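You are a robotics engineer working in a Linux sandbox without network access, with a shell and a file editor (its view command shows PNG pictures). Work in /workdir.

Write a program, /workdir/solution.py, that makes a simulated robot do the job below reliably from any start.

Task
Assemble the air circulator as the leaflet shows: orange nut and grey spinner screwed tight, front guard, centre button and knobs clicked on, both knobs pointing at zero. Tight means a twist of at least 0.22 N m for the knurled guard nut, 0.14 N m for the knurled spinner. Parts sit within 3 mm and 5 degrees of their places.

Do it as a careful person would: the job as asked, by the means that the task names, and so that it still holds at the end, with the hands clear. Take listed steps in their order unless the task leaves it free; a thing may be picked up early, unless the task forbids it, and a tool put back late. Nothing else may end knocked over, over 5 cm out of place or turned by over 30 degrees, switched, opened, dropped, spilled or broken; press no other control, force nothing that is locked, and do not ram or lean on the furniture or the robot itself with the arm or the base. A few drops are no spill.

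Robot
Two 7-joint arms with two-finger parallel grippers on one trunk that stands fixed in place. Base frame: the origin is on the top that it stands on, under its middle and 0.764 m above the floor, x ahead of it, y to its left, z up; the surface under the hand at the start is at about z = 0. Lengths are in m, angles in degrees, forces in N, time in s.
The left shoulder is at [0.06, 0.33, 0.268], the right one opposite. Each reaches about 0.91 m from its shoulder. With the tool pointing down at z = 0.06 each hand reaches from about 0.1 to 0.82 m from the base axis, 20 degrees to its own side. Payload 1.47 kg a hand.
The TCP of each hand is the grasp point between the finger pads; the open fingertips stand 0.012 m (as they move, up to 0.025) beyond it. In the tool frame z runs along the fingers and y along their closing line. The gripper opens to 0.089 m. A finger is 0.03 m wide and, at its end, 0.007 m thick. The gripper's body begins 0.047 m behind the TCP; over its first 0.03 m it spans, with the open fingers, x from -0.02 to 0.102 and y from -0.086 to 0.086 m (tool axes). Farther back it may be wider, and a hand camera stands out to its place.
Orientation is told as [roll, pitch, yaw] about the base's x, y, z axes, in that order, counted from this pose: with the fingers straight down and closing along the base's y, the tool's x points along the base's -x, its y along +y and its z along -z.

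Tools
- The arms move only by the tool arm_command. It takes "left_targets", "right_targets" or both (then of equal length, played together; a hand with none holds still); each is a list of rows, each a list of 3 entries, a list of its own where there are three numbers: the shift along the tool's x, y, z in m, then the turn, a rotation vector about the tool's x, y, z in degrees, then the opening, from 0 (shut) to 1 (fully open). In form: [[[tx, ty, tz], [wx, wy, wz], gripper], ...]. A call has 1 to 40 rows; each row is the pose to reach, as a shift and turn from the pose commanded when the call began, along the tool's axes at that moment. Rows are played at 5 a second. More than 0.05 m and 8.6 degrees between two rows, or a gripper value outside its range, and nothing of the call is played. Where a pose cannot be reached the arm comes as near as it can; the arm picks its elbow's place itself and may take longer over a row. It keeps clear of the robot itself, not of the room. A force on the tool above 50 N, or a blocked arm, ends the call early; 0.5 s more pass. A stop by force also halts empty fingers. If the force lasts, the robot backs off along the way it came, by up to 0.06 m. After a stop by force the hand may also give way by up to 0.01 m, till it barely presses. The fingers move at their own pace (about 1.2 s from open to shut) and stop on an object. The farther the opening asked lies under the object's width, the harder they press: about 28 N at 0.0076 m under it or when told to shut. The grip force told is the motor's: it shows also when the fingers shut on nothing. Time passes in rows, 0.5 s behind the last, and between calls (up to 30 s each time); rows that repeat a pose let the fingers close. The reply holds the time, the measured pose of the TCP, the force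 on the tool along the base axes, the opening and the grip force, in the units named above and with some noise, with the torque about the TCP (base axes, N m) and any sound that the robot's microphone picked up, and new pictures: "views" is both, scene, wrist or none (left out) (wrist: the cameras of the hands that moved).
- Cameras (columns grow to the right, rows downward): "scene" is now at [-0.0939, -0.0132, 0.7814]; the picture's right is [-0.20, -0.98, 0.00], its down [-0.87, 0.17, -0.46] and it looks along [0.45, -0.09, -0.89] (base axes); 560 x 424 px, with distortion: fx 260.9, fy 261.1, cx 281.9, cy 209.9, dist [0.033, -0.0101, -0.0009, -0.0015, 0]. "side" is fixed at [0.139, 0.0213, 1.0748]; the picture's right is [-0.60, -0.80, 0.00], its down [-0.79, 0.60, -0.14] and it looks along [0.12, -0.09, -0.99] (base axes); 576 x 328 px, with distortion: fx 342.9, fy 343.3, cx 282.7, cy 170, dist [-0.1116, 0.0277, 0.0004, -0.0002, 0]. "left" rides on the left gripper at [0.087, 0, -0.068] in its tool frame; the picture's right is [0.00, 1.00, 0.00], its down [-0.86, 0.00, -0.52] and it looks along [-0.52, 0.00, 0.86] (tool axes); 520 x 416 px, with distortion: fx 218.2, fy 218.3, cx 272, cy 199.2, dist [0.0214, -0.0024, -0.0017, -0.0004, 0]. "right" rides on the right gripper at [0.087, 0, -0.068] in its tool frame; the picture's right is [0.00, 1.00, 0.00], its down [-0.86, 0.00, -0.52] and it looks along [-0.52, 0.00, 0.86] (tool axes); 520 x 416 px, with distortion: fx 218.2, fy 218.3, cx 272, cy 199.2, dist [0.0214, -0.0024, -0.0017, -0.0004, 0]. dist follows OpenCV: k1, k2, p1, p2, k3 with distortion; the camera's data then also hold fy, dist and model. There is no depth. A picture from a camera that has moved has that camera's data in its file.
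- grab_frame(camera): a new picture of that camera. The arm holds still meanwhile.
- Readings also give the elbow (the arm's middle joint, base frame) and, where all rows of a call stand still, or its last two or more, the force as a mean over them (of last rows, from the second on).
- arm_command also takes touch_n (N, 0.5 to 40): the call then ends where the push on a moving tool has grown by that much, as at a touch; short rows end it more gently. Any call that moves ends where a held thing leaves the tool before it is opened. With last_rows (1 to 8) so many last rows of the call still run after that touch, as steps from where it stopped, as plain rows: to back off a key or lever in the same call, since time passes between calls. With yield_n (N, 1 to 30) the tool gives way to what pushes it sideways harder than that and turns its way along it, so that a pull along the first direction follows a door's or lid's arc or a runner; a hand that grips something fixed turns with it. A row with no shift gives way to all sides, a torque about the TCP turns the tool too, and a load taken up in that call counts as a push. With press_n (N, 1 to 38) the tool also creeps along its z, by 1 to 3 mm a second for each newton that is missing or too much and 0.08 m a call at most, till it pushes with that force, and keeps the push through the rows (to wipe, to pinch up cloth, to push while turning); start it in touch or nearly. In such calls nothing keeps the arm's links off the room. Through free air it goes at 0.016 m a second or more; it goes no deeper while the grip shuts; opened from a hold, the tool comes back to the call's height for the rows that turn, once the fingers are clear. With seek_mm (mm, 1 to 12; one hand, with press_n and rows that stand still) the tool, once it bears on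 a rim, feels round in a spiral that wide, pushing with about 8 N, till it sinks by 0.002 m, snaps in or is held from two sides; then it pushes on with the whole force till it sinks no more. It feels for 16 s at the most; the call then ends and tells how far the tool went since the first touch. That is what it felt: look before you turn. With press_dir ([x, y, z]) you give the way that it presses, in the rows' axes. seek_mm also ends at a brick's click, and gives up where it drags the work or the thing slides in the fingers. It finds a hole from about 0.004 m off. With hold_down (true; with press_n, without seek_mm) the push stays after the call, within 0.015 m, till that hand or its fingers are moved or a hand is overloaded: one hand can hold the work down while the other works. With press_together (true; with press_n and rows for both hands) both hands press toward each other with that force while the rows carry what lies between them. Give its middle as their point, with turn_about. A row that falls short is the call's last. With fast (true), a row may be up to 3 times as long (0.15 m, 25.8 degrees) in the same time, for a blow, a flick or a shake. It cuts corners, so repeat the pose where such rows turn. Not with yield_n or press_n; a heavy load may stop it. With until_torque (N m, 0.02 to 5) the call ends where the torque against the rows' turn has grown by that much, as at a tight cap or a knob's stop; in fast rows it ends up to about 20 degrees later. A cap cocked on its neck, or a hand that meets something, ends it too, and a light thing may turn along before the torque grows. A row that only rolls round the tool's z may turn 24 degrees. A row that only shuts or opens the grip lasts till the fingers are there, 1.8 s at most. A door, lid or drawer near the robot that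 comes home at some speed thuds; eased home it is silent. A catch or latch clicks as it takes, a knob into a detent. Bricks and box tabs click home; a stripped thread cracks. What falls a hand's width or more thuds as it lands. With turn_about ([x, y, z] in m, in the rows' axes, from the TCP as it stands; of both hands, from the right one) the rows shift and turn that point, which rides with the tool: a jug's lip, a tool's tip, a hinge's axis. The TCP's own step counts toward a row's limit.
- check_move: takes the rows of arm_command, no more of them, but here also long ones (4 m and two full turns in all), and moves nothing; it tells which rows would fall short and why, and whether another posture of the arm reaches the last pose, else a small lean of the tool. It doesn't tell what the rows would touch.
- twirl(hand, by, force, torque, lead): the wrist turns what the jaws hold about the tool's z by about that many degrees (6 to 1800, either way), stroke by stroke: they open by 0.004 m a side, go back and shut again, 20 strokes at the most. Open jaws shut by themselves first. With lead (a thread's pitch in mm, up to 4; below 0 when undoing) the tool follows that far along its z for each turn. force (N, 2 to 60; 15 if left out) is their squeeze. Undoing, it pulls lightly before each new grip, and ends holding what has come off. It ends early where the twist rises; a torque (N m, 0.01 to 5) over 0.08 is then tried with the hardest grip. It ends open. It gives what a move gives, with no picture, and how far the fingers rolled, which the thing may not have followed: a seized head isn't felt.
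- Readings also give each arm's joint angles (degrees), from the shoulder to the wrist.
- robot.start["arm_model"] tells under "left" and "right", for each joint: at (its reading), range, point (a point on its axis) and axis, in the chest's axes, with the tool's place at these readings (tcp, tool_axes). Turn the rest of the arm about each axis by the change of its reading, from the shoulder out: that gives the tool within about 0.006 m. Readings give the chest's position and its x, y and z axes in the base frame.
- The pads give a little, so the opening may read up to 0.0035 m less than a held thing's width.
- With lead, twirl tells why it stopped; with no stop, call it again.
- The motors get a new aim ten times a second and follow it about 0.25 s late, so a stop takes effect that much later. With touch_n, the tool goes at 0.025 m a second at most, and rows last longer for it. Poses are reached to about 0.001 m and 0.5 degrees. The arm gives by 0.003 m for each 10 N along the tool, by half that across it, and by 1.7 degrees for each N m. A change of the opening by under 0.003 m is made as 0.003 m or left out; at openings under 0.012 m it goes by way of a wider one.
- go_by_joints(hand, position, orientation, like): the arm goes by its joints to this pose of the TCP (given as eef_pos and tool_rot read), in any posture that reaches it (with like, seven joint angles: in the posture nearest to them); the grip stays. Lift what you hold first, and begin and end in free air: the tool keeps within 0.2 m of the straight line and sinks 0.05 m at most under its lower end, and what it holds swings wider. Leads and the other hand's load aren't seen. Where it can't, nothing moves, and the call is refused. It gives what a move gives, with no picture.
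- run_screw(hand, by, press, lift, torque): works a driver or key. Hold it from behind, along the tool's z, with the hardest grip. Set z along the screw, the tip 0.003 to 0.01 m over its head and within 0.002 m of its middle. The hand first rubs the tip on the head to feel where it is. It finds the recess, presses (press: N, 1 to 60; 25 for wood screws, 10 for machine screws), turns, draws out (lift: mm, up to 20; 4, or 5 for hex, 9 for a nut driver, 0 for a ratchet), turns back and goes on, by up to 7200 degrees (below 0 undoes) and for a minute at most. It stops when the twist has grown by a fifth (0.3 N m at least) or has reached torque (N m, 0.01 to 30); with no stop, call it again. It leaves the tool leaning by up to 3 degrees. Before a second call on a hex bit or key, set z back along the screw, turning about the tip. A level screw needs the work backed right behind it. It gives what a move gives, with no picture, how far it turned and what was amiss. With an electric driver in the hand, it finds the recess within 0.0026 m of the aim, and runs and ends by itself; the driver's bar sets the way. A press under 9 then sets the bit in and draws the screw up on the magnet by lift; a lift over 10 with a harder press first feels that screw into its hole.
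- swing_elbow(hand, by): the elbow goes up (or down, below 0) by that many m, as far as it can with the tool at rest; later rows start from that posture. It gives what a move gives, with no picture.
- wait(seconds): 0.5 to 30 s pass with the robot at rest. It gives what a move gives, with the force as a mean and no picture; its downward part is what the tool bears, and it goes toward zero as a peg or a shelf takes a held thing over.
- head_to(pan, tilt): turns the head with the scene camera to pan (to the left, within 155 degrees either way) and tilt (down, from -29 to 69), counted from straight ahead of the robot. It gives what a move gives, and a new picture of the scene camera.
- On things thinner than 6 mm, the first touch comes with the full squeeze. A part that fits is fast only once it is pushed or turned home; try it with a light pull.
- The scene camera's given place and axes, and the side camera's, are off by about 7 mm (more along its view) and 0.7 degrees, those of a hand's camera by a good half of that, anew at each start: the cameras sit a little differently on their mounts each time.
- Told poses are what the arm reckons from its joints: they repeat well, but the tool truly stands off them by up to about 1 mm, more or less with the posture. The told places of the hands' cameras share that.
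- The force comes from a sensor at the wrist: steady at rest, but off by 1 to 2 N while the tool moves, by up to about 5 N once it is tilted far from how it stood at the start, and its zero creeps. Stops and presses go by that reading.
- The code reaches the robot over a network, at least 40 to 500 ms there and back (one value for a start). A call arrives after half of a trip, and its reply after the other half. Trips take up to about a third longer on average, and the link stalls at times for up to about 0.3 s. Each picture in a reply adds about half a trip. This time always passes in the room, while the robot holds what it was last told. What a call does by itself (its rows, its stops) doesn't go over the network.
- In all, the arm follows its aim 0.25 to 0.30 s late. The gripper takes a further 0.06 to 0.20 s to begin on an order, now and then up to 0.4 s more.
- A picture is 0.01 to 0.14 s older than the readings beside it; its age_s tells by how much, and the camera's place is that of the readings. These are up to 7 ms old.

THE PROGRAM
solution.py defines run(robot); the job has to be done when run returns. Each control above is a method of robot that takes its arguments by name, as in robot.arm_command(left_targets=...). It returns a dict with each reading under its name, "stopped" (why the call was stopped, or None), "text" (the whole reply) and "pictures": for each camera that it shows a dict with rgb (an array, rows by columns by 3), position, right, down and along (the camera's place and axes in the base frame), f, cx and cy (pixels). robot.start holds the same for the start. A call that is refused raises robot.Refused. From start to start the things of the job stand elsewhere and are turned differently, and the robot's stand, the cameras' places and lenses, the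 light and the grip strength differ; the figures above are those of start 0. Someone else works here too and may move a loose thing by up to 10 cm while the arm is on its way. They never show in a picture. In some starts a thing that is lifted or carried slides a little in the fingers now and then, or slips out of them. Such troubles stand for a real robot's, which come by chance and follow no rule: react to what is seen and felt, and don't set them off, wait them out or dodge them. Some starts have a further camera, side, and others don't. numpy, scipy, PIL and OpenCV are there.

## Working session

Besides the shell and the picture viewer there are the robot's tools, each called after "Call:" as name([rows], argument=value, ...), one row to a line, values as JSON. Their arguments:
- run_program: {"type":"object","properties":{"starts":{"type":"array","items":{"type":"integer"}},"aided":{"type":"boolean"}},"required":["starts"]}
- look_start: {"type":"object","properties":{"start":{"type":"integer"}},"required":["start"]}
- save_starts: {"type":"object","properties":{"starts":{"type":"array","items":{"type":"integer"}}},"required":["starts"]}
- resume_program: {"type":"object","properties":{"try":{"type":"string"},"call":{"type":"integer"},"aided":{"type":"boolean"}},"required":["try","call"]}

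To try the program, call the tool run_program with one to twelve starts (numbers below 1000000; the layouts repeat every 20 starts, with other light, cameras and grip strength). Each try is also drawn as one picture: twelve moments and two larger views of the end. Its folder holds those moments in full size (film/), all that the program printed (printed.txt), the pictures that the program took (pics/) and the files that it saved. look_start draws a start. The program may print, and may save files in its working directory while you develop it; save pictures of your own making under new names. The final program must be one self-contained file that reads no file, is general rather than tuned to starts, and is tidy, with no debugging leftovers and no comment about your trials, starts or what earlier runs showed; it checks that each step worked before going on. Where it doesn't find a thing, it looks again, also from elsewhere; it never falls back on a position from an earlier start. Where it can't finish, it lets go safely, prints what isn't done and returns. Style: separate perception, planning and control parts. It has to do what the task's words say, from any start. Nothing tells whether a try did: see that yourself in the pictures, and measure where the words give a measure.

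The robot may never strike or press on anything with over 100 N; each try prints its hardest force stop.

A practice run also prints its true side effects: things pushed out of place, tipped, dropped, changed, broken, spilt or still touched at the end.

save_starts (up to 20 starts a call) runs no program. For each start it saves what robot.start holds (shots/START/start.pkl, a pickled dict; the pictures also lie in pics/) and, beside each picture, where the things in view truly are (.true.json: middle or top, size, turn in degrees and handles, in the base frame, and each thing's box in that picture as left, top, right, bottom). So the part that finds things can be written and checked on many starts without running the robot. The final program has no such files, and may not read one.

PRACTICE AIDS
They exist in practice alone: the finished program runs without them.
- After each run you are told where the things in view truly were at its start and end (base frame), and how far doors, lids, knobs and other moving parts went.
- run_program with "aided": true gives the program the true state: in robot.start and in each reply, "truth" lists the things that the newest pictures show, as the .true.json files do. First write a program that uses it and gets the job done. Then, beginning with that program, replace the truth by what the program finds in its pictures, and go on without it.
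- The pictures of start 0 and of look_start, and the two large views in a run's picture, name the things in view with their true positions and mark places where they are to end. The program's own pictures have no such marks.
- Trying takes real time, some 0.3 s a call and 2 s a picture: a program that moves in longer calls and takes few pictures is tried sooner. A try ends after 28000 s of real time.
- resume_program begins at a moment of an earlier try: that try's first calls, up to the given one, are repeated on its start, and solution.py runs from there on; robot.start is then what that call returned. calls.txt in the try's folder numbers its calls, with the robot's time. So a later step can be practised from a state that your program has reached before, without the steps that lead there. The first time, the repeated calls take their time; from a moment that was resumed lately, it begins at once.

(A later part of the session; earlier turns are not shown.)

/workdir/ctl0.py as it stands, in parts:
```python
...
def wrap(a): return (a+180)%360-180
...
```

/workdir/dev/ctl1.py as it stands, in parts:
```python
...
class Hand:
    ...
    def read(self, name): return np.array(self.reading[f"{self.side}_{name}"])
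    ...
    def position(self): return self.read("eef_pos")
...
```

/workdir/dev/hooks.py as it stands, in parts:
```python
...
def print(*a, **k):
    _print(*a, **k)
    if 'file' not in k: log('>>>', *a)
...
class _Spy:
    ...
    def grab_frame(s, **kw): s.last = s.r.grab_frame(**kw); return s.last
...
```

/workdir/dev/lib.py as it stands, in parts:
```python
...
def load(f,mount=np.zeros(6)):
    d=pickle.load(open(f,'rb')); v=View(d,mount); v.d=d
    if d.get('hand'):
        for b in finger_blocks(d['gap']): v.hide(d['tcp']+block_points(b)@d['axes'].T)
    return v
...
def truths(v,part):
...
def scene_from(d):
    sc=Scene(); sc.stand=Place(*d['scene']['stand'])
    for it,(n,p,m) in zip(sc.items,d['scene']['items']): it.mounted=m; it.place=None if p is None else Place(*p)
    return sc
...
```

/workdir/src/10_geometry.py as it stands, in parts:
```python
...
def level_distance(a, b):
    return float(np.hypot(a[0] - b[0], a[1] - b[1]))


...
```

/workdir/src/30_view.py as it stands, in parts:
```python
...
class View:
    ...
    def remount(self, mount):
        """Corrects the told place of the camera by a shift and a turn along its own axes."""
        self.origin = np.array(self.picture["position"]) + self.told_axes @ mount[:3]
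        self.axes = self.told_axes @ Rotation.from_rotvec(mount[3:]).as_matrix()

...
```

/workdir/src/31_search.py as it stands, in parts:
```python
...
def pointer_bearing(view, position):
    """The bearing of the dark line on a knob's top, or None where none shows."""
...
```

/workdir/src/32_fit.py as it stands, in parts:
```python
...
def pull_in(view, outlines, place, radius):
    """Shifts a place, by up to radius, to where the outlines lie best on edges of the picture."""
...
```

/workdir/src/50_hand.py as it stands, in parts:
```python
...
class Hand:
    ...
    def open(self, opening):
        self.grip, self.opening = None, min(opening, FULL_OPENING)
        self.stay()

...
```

View /workdir/v/a.png

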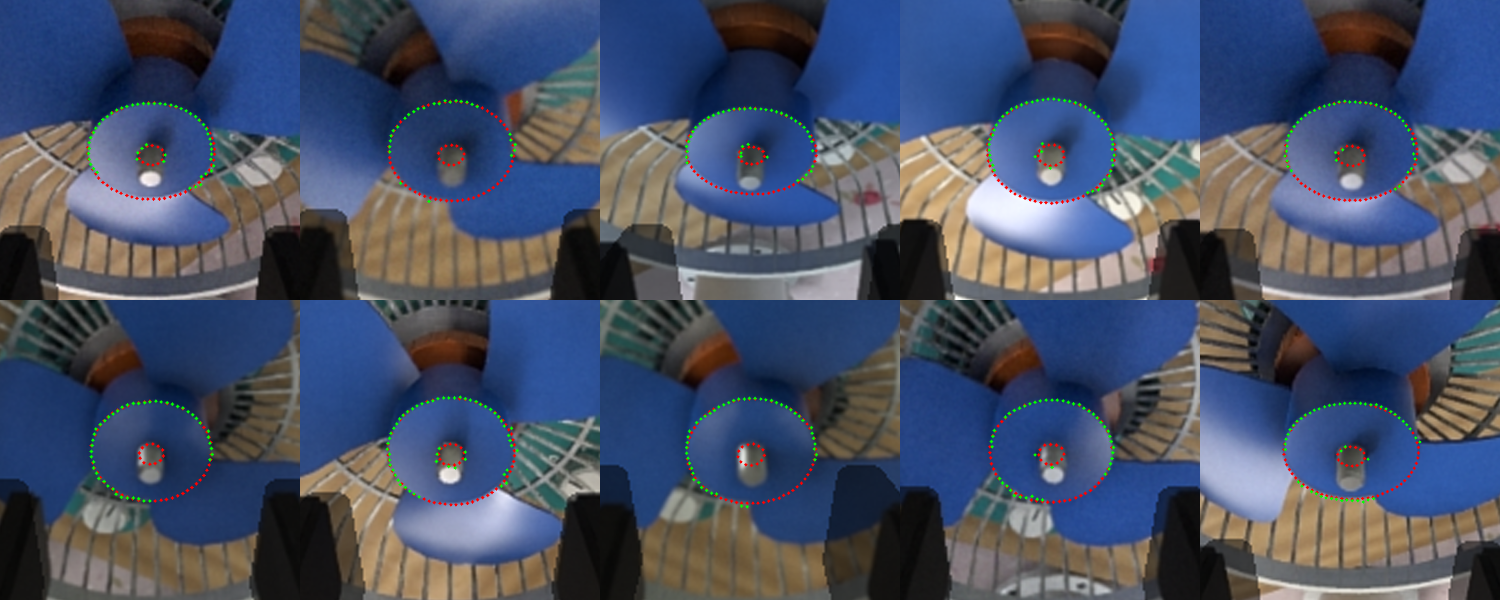

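```bash
cd /workdir && grep -n "heard" runs/034_start*/log.txt | sed -E 's/runs\/034_start//; s/log.txt:[0-9]+: *[0-9.]+//; s/\[[^]]*\] h.*heard/heard/' | awk '{print $1,$3,$4,$5,$7,$8,$9,$10}' | cut -c1-90 | awk -F/ '{a[$1]=a[$1] " | " $2} END{for(k in a) print k, a[k]}' | sed -E 's/mount.click.press arm_co8//g; s/a snap//g; s/arm_co8//g'| cut -c1-330; grep -n -A12 "knob_mount" runs/034_start69/log.txt | head -16 | cut -c1-170
```

```text
22  |  knob: 24.0 snap    |  knob: 24.0 snap    |  front: 24.0 snap    |  centre: 24.0 snap   
60  |  knob: 31.0 snap    |  knob: 31.0 snap   
63  |  knob: 31.0 snap    |  knob: 31.0 snap   
64  |  knob: 24.0 snap    |  knob: 31.0 snap    |  front: 38.0 snap    |  centre: 17.0 snap   
67  |  knob: 38.0 snap    |  knob: 17.0 snap    |  front: 31.0 snap    |  centre: 24.0 snap   
69  |  knob: 31.0 snap    |  knob: 17.0 snap    |  front: 38.0 snap    |  centre: 24.0 snap   
71  |  knob: 31.0 snap    |  knob: 24.0 snap    |  front: 38.0 snap    |  centre: 31.0 snap   
73  |  knob: 31.0 snap    |  knob: 31.0 snap   
74  |  knob: 24.0 snap    |  knob: 17.0 snap    |  front: 38.0 snap    |  centre: 24.0 snap   
75  |  knob: 31.0 snap    |  knob: 24.0 snap    |  front: 24.0 snap    |  centre: 31.0 snap   
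76  |  knob: 24.0 snap    |  knob: 17.0 snap    |  front: 31.0 snap    |  centre: 31.0 snap   
78  |  knob: 31.0 snap    |  knob: 17.0 snap    |  front: 31.0 snap    |  centre: 31.0 snap   
127:       look 025_knob_mount.pkl held est-true [-0.1873 -0.5259 -0.0999] tilt 0 yaw -0.4
128- 166.0 l knob:mount.put_on arm_co1  [0.2027 0.1002 0.0806] h-40.3 l-0.2 F[-0.4  0.4  0.1] Mz0.0 g0.0269 q3 2
129- 168.0 l knob:mount.put_on.feel arm_co10  [0.204  0.1012 0.0716] h-39.8 l-0.1 F[-0.5  0.1  0.6] Mz-0.01 g0.0269 q3 2 stopped in row 6 (left hand): the force on the to
130- 170.3 l knob:mount.put_on.press arm_co8 7.0 [0.2033 0.1007 0.066 ] h-39.8 l-0.3 F[-2.   0.1  6.5] Mz-0.01 g0.0269 q3 2
131- 172.7 l knob:mount.click.press arm_co8 10.0 [0.2033 0.101  0.0659] h-39.8 l-0.6 F[-0.7 -0.2  9.6] Mz-0.01 g0.0269 q3 2
132- 175.0 l knob:mount.click.press arm_co8 17.0 [0.2034 0.1007 0.0652] h-39.8 l-0.7 F[-1.6  1.7 19.1] Mz-0.01 g0.0269 q3 3
133- 177.4 l knob:click.ease.press arm_co8 1.0 [0.2026 0.1022 0.0652] h-39.8 l-0.2 F[-0.4 -0.2  1. ] Mz-0.01 g0.0269 q3 3
134- 178.8 l knob:mount.click.let_go arm_co1  [0.2026 0.1023 0.0651] h-39.8 l-0.2 F[-0.5 -0.1  0.4] Mz-0.01 g0.0429 q3 3
135- 180.1 l knob:mount.click.let_go arm_co3  [0.2025 0.103  0.1058] h-39.8 l-0.5 F[-0.4  0.2  0. ] Mz-0.03 g0.0429 q3 3
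136- 181.6 l knob:mount.click arm_co1  [0.2026 0.1029 0.1056] h-39.8 l-0.4 F[-0.3  0.1  0.3] Mz-0.04 g0.0 q3 3
137- 182.6 l knob:mount.click.travel go_by_  [0.2035 0.1019 0.1049] h-39.8 l-0.4 F[-0.4  0.4  0.2] Mz-0.03 g0.0 q3 3
138- 183.6 l knob:mount.click.travel arm_co1  [0.2032 0.1005 0.0903] h-39.8 l0.3 F[-0.4  0.5  0.5] Mz-0.03 g0.0 q3 3
139- 185.6 l knob:mount.click.feel arm_co7  [0.2026 0.1011 0.08  ] h-39.8 l0.3 F[-0.1  0.2  1.2] Mz-0.02 g0.0 q3 3 stopped in row 6 (left hand): the force on the tool cha
--
185:       look 032_knob_mount.pkl held est-true [-1.6928 -0.5868  0.5002] tilt 0 yaw 0.8
186- 245.8 r knob:mount.put_on arm_co1  [0.202  0.0402 0.0839] h49.2 l12.5 F[-0.5  0.4 -0.3] Mz0.01 g0.0269 q3 2
```

```bash
cd /workdir && grep -n -E "^1(0|1|2)[0-9] " runs/034_start69/calls.txt | sed -n 5,30p | tr '\n' ';'; cat > dev/x_knob.py <<'E'
import numpy as np
def run(robot):
    s='left'; z=[0,0,0]; G=0.043/0.089
    def show(tag,r):
        print(tag, r[s+'_eef_pos'], r[s+'_tool_rot'][2], 'F',r[s+'_contact_force'],'Mz',r[s+'_moment'][2],'g',r[s+'_finger_gap'], (r['stopped'] or '')[:40], [l for l in r['text'].splitlines() if l.startswith('heard')])
    def truth():
        r=robot.grab_frame(camera=s)
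        print('   ',[(t['name'][4:11],t['centre'],t['yaw'],t['tilt']) for t in r.get('truth') or [] if 'motor' in t['name'] or 'knob' in t['name'] and t['centre'][2]>0.03])
    def cmd(rows,**k): return robot.arm_command(**{s+'_targets':rows},**k)
    def still(g,n=8,**k): return cmd([[z,z,g]]*n,**k)
    r=cmd([[z,[0,0,9.0/2],0],[z,[0,0,9.0],0]]); show('turned',r); truth()
    clicked=False
    for k in range(6):
        r=still(0,press_n=7.0,yield_n=1.0); show('press',r)
        r=still(0,press_n=1.0); r=still(G,1); truth()
        r=cmd([[[0,0,-0.025],z,G]]); r=still(0,1)
        r=cmd([[[0,0,0.002*i],z,0] for i in range(1,9)],touch_n=3.0); z0=r[s+'_eef_pos'][2]
        for f in (20.,38.,38.):
            r=still(0,press_n=f)
            if 'snap' in r['text']: clicked=True; break
        show('push',r); r=still(0,press_n=1.0)
        r=cmd([[[0,0,-0.01],z,0]]); r=still(G,1); truth()
        d=r[s+'_eef_pos'][2]-0.0662
        r=cmd([[[0,0,d],z,G]]); r=still(0,1)
        if clicked: break
        r=cmd([[z,[0,0,-1.2],0]]*2)
    for a in (2,2,2,2,-2,-2,-2,-2,-2,-2,-2,-2,-2,-2):
        r=cmd([[z,[0,0,a],0]]*2); show('turn %d'%a,r)
        if abs(r[s+'_moment'][2])>0.15: truth()
    truth()
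    for k in range(8):
        r=cmd([[[0,0,-0.001],z,0]]*2); show('pull',r)
    truth()
    r=cmd([[[0,0,0.008],z,0]],touch_n=3.0); r=still(G,1); truth()
E
cp dev/x_knob.py solution.py
```

```text
104:104 150.4 s arm_command;105:105 150.6 s grab_frame;106:106 153.1 s arm_command;107:107 154.8 s arm_command;108:108 155.0 s grab_frame;109:109 156.1 s arm_command;110:110 157.6 s arm_command;111:111 157.8 s grab_frame;112:112 159.2 s arm_command;113:113 161.1 s go_by_joints;114:114 163.0 s go_by_joints;115:115 164.7 s arm_command;116:116 164.9 s grab_frame;117:117 166.0 s arm_command;118:118 168.0 s arm_command;119:119 170.3 s arm_command;120:120 172.7 s arm_command;121:121 175.0 s arm_command;122:122 177.4 s arm_command;123:123 178.8 s arm_command;124:124 180.1 s arm_command;125:125 181.6 s arm_command;126:126 182.6 s go_by_joints;127:127 183.6 s arm_command;128:128 185.6 s arm_command;129:129 188.0 s arm_command;
```

Call:
resume_program(try="034_start69", call=119, aided=true)

```text
start 69: the program ran to its end; ended at 230 s after 57 calls; force stops 0; side effects: none; picture: runs/037_start69/film.png
truly, at the start (base frame, m): fan motor stand middle [0.272, 0.07, 0.082], turned -90.0 degrees; rear fan guard middle [0.36, 0.345, 0.032], turned -90.0 degrees; fan rotor middle [0.204, 0.232, 0.022], turned -90.0 degrees; knurled guard nut middle [0.289, -0.038, 0.015], turned -171.0 degrees; knurled spinner middle [0.21, -0.055, 0.019], turned -90.0 degrees; front fan guard middle [0.36, -0.2, 0.038], turned -90.0 degrees; centre button middle [0.205, -0.13, 0.017], turned -90.0 degrees; fan control knob middle [0.205, 0.36, 0.018], turned -90.0 degrees; fan control knob middle [0.205, -0.22, 0.018], turned -90.0 degrees; air circulator leaflet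 middle [0.583, 0.148, 0.133], turned -91.0 degrees; air circulator kit board middle [0.295, 0.07, 0.005], turned -90.0 degrees; tape measure middle [0.57, -0.125, 0.033], turned -60.0 degrees; rubber mallet middle [0.31, -0.4, 0.029], turned 6.0 degrees; spray bottle trigger middle [0.617, -0.466, 0.225], turned to -0.0 degrees (shut 0.0, open 20.0)
truly, at the end (base frame, m): fan motor stand middle [0.27, 0.071, 0.082], turned -90.0 degrees; rear fan guard middle [0.36, 0.345, 0.032], turned -90.0 degrees; fan rotor middle [0.204, 0.231, 0.022], turned -90.0 degrees; knurled guard nut middle [0.289, -0.038, 0.015], turned -171.0 degrees; knurled spinner middle [0.21, -0.055, 0.019], turned -90.0 degrees; front fan guard middle [0.36, -0.2, 0.038], turned -90.0 degrees; centre button middle [0.205, -0.13, 0.017], turned -90.0 degrees; fan control knob middle [0.202, 0.102, 0.046], turned -102.0 degrees; fan control knob middle [0.205, -0.22, 0.018], turned -90.0 degrees; air circulator kit board middle [0.295, 0.07, 0.005], turned -90.0 degrees; right tool box catch middle [0.288, -0.577, 0.132], turned to 0.0 degrees (shut 0.0, open 100.0); air circulator leaflet middle [0.583, 0.148, 0.133], turned -91.0 degrees; tool box lid middle [0.4, -0.687, 0.166], turned to -0.0 degrees (shut 0.0, open 105.0); tape measure middle [0.57, -0.125, 0.033], turned -60.0 degrees; yellow t-shirt middle [0.027, -0.577, 0.011], its own corners (two of the hem, then the upper outer ends) [[0.136, -0.55, 0.013], [0.135, -0.625, 0.008], [0.056, -0.644, 0.009], [0.056, -0.514, 0.011]], the middle of its top edge [0.138, -0.573, 0.009], 29% lying open
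truly, parts that move: spray bottle trigger turns from 0 (shut) to 20 (open) degrees: -0 at the start, -0 to -0 on the way, -0 at the end; right tool box catch turns from 0 (shut) to 100 (open) degrees: 0 at the start, 0 to 0 on the way, 0 at the end; left tool box catch turns from 0 (shut) to 100 (open) degrees: 0 at the start, 0 to 0 on the way, 0 at the end; tool box lid turns from 0 (shut) to 105 (open) degrees: -0 at the start, -0 to -0 on the way, -0 at the end
269  []
turn -2 [0.2029, 0.1008, 0.0657] 126.7 F [-0.3, 0.1, 0.2] Mz -0.24 g 0.0269  []
    [('motor s', [0.272, 0.07, 0.082], -90.0, 0), ('control', [0.203, 0.101, 0.046], -101.0, 0)]
turn -2 [0.203, 0.1007, 0.0657] 128.5 F [-0.7, 0.1, 0.3] Mz -0.22 g 0.0269  []
    [('motor s', [0.272, 0.07, 0.082], -90.0, 0), ('control', [0.203, 0.101, 0.046], -101.0, 0)]
turn -2 [0.2028, 0.1009, 0.0657] 130.6 F [0.0, 0.0, 0.6] Mz -0.23 g 0.0269  []
    [('motor s', [0.272, 0.07, 0.082], -90.0, 0), ('control', [0.203, 0.101, 0.046], -101.0, 0)]
turn -2 [0.2028, 0.1009, 0.0658] 132.7 F [-0.5, 0.0, 0.2] Mz -0.17 g 0.0264  []
    [('motor s', [0.272, 0.07, 0.082], -90.0, 0), ('control', [0.203, 0.101, 0.046], -101.0, 0)]
turn -2 [0.2027, 0.101, 0.0657] 134.8 F [-0.6, 0.3, 0.6] Mz -0.18 g 0.0264  []
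    [('motor s', [0.272, 0.07, 0.082], -90.0, 0), ('control', [0.203, 0.101, 0.046], -101.0, 0)]
turn -2 [0.2027, 0.101, 0.0657] 136.6 F [0.3, 0.2, 0.4] Mz -0.22 g 0.0264  []
    [('motor s', [0.272, 0.07, 0.082], -90.0, 0), ('control', [0.203, 0.1, 0.046], -101.0, 0)]
turn -2 [0.2027, 0.1009, 0.0657] 138.8 F [0.2, -0.2, 0.2] Mz -0.25 g 0.0264  []
    [('motor s', [0.272, 0.07, 0.082], -90.0, 0), ('control', [0.203, 0.101, 0.046], -101.0, 0)]
turn -2 [0.2027, 0.1007, 0.0657] 140.6 F [0.0, -0.1, 0.5] Mz -0.23 g 0.0269  []
    [('motor s', [0.272, 0.07, 0.082], -90.0, 0), ('control', [0.203, 0.101, 0.046], -101.0, 0)]
turn -2 [0.2027, 0.1008, 0.0656] 142.6 F [0.2, -0.2, 0.3] Mz -0.26 g 0.0269  []
    [('motor s', [0.272, 0.07, 0.082], -90.0, 0), ('control', [0.203, 0.101, 0.046], -101.0, 0)]
    [('motor s', [0.272, 0.07, 0.082], -90.0, 0), ('control', [0.203, 0.101, 0.046], -101.0, 0)]
pull [0.2028, 0.1011, 0.0666] 142.9 F [1.2, -1.0, -0.7] Mz -0.12 g 0.0269  []
pull [0.2027, 0.1011, 0.0677] 142.9 F [1.7, -0.6, -4.1] Mz -0.1 g 0.0269  []
pull [0.2029, 0.1011, 0.0683] 143.1 F [1.3, -0.2, -4.4] Mz 0.01 g 0.0269  []
pull [0.203, 0.101, 0.0698] 143.1 F [0.8, -0.1, -4.8] Mz 0.0 g 0.0269  []
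pull [0.2031, 0.1009, 0.0705] 143.0 F [0.7, -0.4, -4.8] Mz -0.04 g 0.0269  []
pull [0.2031, 0.101, 0.0715] 143.0 F [0.7, -0.3, -4.7] Mz -0.03 g 0.0269  []
pull [0.2032, 0.101, 0.0722] 143.0 F [0.5, -0.3, -4.8] Mz -0.04 g 0.0269  []
pull [0.2029, 0.1007, 0.0739] 143.0 F [0.8, -0.7, -4.7] Mz -0.04 g 0.0269  []
    [('motor s', [0.273, 0.069, 0.087], -90.0, 3), ('control', [0.203, 0.1, 0.054], -102.0, 3)]
    [('motor s', [0.27, 0.071, 0.082], -90.0, 0), ('control', [0.202, 0.102, 0.046], -102.0, 0)]
```

```bash
cd /workdir && cat $(ls -d runs/*_start69 | sort | tail -1)/printed.txt | cut -c1-150
```

```text
turned [0.2035, 0.1011, 0.066] 131.2 F [-2.2, -0.5, 5.7] Mz -0.01 g 0.0269  []
    [('motor s', [0.271, 0.07, 0.082], -90.0, 0), ('control', [0.203, 0.101, 0.048], -100.0, 4)]
press [0.2031, 0.101, 0.066] 131.2 F [-0.3, 0.1, 5.3] Mz -0.01 g 0.0269  []
    [('motor s', [0.271, 0.07, 0.082], -90.0, 0), ('control', [0.203, 0.102, 0.047], -102.0, 0)]
push [0.2027, 0.1007, 0.0785] 131.2 F [-10.8, 13.4, 38.9] Mz 0.01 g 0.0  ['heard: snap']
    [('motor s', [0.272, 0.07, 0.082], -90.0, 0), ('control', [0.203, 0.101, 0.046], -102.0, 0)]
turn 2 [0.2029, 0.1014, 0.0657] 129.9 F [0.4, 2.8, 1.1] Mz 0.4 g 0.0269  []
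    [('motor s', [0.272, 0.07, 0.082], -90.0, 0), ('control', [0.203, 0.101, 0.046], -102.0, 0)]
turn 2 [0.203, 0.1013, 0.0657] 127.7 F [-0.6, 0.0, 0.5] Mz 0.33 g 0.0269  []
    [('motor s', [0.272, 0.07, 0.082], -90.0, 0), ('control', [0.203, 0.101, 0.046], -102.0, 0)]
turn 2 [0.2031, 0.1013, 0.0657] 125.6 F [0.2, 0.4, 0.9] Mz 0.33 g 0.0269  []
    [('motor s', [0.272, 0.07, 0.082], -90.0, 0), ('control', [0.203, 0.101, 0.046], -102.0, 0)]
turn 2 [0.2031, 0.1015, 0.0656] 123.8 F [-0.9, 0.4, 0.8] Mz 0.27 g 0.0269  []
    [('motor s', [0.272, 0.07, 0.082], -90.0, 0), ('control', [0.203, 0.101, 0.046], -102.0, 0)]
turn -2 [0.203, 0.1015, 0.0656] 124.7 F [-0.9, 0.3, 0.5] Mz -0.15 g 0.0269  []
turn -2 [0.2029, 0.1008, 0.0657] 126.7 F [-0.3, 0.1, 0.2] Mz -0.24 g 0.0269  []
    [('motor s', [0.272, 0.07, 0.082], -90.0, 0), ('control', [0.203, 0.101, 0.046], -101.0, 0)]
turn -2 [0.203, 0.1007, 0.0657] 128.5 F [-0.7, 0.1, 0.3] Mz -0.22 g 0.0269  []
    [('motor s', [0.272, 0.07, 0.082], -90.0, 0), ('control', [0.203, 0.101, 0.046], -101.0, 0)]
turn -2 [0.2028, 0.1009, 0.0657] 130.6 F [0.0, 0.0, 0.6] Mz -0.23 g 0.0269  []
    [('motor s', [0.272, 0.07, 0.082], -90.0, 0), ('control', [0.203, 0.101, 0.046], -101.0, 0)]
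turn -2 [0.2028, 0.1009, 0.0658] 132.7 F [-0.5, 0.0, 0.2] Mz -0.17 g 0.0264  []
    [('motor s', [0.272, 0.07, 0.082], -90.0, 0), ('control', [0.203, 0.101, 0.046], -101.0, 0)]
turn -2 [0.2027, 0.101, 0.0657] 134.8 F [-0.6, 0.3, 0.6] Mz -0.18 g 0.0264  []
    [('motor s', [0.272, 0.07, 0.082], -90.0, 0), ('control', [0.203, 0.101, 0.046], -101.0, 0)]
turn -2 [0.2027, 0.101, 0.0657] 136.6 F [0.3, 0.2, 0.4] Mz -0.22 g 0.0264  []
    [('motor s', [0.272, 0.07, 0.082], -90.0, 0), ('control', [0.203, 0.1, 0.046], -101.0, 0)]
turn -2 [0.2027, 0.1009, 0.0657] 138.8 F [0.2, -0.2, 0.2] Mz -0.25 g 0.0264  []
    [('motor s', [0.272, 0.07, 0.082], -90.0, 0), ('control', [0.203, 0.101, 0.046], -101.0, 0)]
turn -2 [0.2027, 0.1007, 0.0657] 140.6 F [0.0, -0.1, 0.5] Mz -0.23 g 0.0269  []
    [('motor s', [0.272, 0.07, 0.082], -90.0, 0), ('control', [0.203, 0.101, 0.046], -101.0, 0)]
turn -2 [0.2027, 0.1008, 0.0656] 142.6 F [0.2, -0.2, 0.3] Mz -0.26 g 0.0269  []
    [('motor s', [0.272, 0.07, 0.082], -90.0, 0), ('control', [0.203, 0.101, 0.046], -101.0, 0)]
    [('motor s', [0.272, 0.07, 0.082], -90.0, 0), ('control', [0.203, 0.101, 0.046], -101.0, 0)]
pull [0.2028, 0.1011, 0.0666] 142.9 F [1.2, -1.0, -0.7] Mz -0.12 g 0.0269  []
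pull [0.2027, 0.1011, 0.0677] 142.9 F [1.7, -0.6, -4.1] Mz -0.1 g 0.0269  []
pull [0.2029, 0.1011, 0.0683] 143.1 F [1.3, -0.2, -4.4] Mz 0.01 g 0.0269  []
pull [0.203, 0.101, 0.0698] 143.1 F [0.8, -0.1, -4.8] Mz 0.0 g 0.0269  []
pull [0.2031, 0.1009, 0.0705] 143.0 F [0.7, -0.4, -4.8] Mz -0.04 g 0.0269  []
pull [0.2031, 0.101, 0.0715] 143.0 F [0.7, -0.3, -4.7] Mz -0.03 g 0.0269  []
pull [0.2032, 0.101, 0.0722] 143.0 F [0.5, -0.3, -4.8] Mz -0.04 g 0.0269  []
pull [0.2029, 0.1007, 0.0739] 143.0 F [0.8, -0.7, -4.7] Mz -0.04 g 0.0269  []
    [('motor s', [0.273, 0.069, 0.087], -90.0, 3), ('control', [0.203, 0.1, 0.054], -102.0, 3)]
    [('motor s', [0.27, 0.071, 0.082], -90.0, 0), ('control', [0.202, 0.102, 0.046], -102.0, 0)]
```

```bash
cd /workdir && cat > dev/t_ptr.py <<'E'
exec(open('dev/lib.py').read())
import collections
res=collections.defaultdict(list)
for f in sorted(glob.glob(sys.argv[1]+'/*knob_locate.pkl')+glob.glob(sys.argv[1]+'/*knob_inspect_stand.pkl')):
    v=load(f); v.remount(v.d['mount']); sc=scene_from(v.d)
    T=truths(v,KNOB)
    if not T: continue
    T=T[0]; d=np.linalg.norm(T.position-v.d['tcp'])
    if level_distance(T.position,v.d['tcp'])>0.06: continue
    p=fit([v],KNOB.outlines,pull_in(v,KNOB.outlines,T,0.006)); y=pointer_bearing(v,p.position)
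    key=('stand' if T.position[2]>0.02 else 'board','near' if d<0.09 else 'mid' if d<0.14 else 'far')
    res[key].append((np.nan if y is None else wrap(y-T.yaw),p.quality))
for k,r in res.items():
    r=np.array(r); print(k,len(r),'none',np.isnan(r[:,0]).sum(),'mean %.2f sd %.2f max %.1f'%(np.nanmean(r[:,0]),np.nanstd(r[:,0]),np.nanmax(abs(r[:,0]))),'q min %.2f med %.2f'%(r[:,1].min(),np.median(r[:,1])))
E
OMP_NUM_THREADS=1 python dev/t_ptr.py 'runs/034_*'; grep -n -B4 -A1 "rotor has moved" runs/034_start75/log.txt | cut -c1-150;  grep -n "locate" runs/034_start75/log.txt | grep -A1 rotor | grep " q0" | cut -c1-120
```

```text
('board', 'mid') 36 none 0 mean -0.31 sd 0.86 max 2.4 q min 0.90 med 1.00
('board', 'near') 35 none 0 mean -0.28 sd 0.78 max 2.2 q min 0.73 med 0.95
('stand', 'far') 27 none 0 mean -0.29 sd 0.67 max 1.6 q min 0.66 med 0.90
411-        locate [0.2081 0.0349 0.009 ] yaw 0.0 q1.00 err [-0.  -0.8 -0. ] 0.0 tilt 0
412- 759.7 r rotor:mount.grasp arm_co3  [0.208  0.0349 0.0877] h69.7 l-0.0 F[ 0.1 -0.2  0. ] Mz0.02 g0.0598 q3 1
413-       look 056_rotor_locate.pkl 
414-        locate [0.2588 0.0731 0.009 ] yaw 0.0 q0.78 err [-1.2 -1.7  0. ] -1.0 tilt 0
415:>>> Trying again: the rotor has moved.
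416-        PLAN rotor right lean 0.0 pick 60 put 30 cost 0.0
--
424- 769.7 r rotor:mount.grasp.travel go_by_  [0.2585 0.0731 0.213 ] h59.8 l0.1 F[ 0.1 -0.2 -0.2] Mz0.02 g0.0598 q3 11
425- 771.9 r rotor:mount.grasp.travel arm_co3  [0.2598 0.0732 0.1526] h60.3 l0.1 F[ 0.2  0.1 -0.1] Mz0.02 g0.0598 q3 11
426-       look 058_rotor_locate.pkl 
427-        locate [0.273  0.0839 0.009 ] yaw 0.0 q0.93 err [-0.  -0.9  0. ] -1.0 tilt 0
428:>>> Trying again: the rotor has moved.
429-        PLAN rotor right lean 0.0 pick 60 put 30 cost 0.0
414:        locate [0.2588 0.0731 0.009 ] yaw 0.0 q0.78 err [-1.2 -1.7  0. ] -1.0 tilt 0
427:        locate [0.273  0.0839 0.009 ] yaw 0.0 q0.93 err [-0.  -0.9  0. ] -1.0 tilt 0
443:        locate [0.273  0.0835 0.009 ] yaw 0.0 q0.95 err [-0.  -1.3  0. ] -1.0 tilt 0
```

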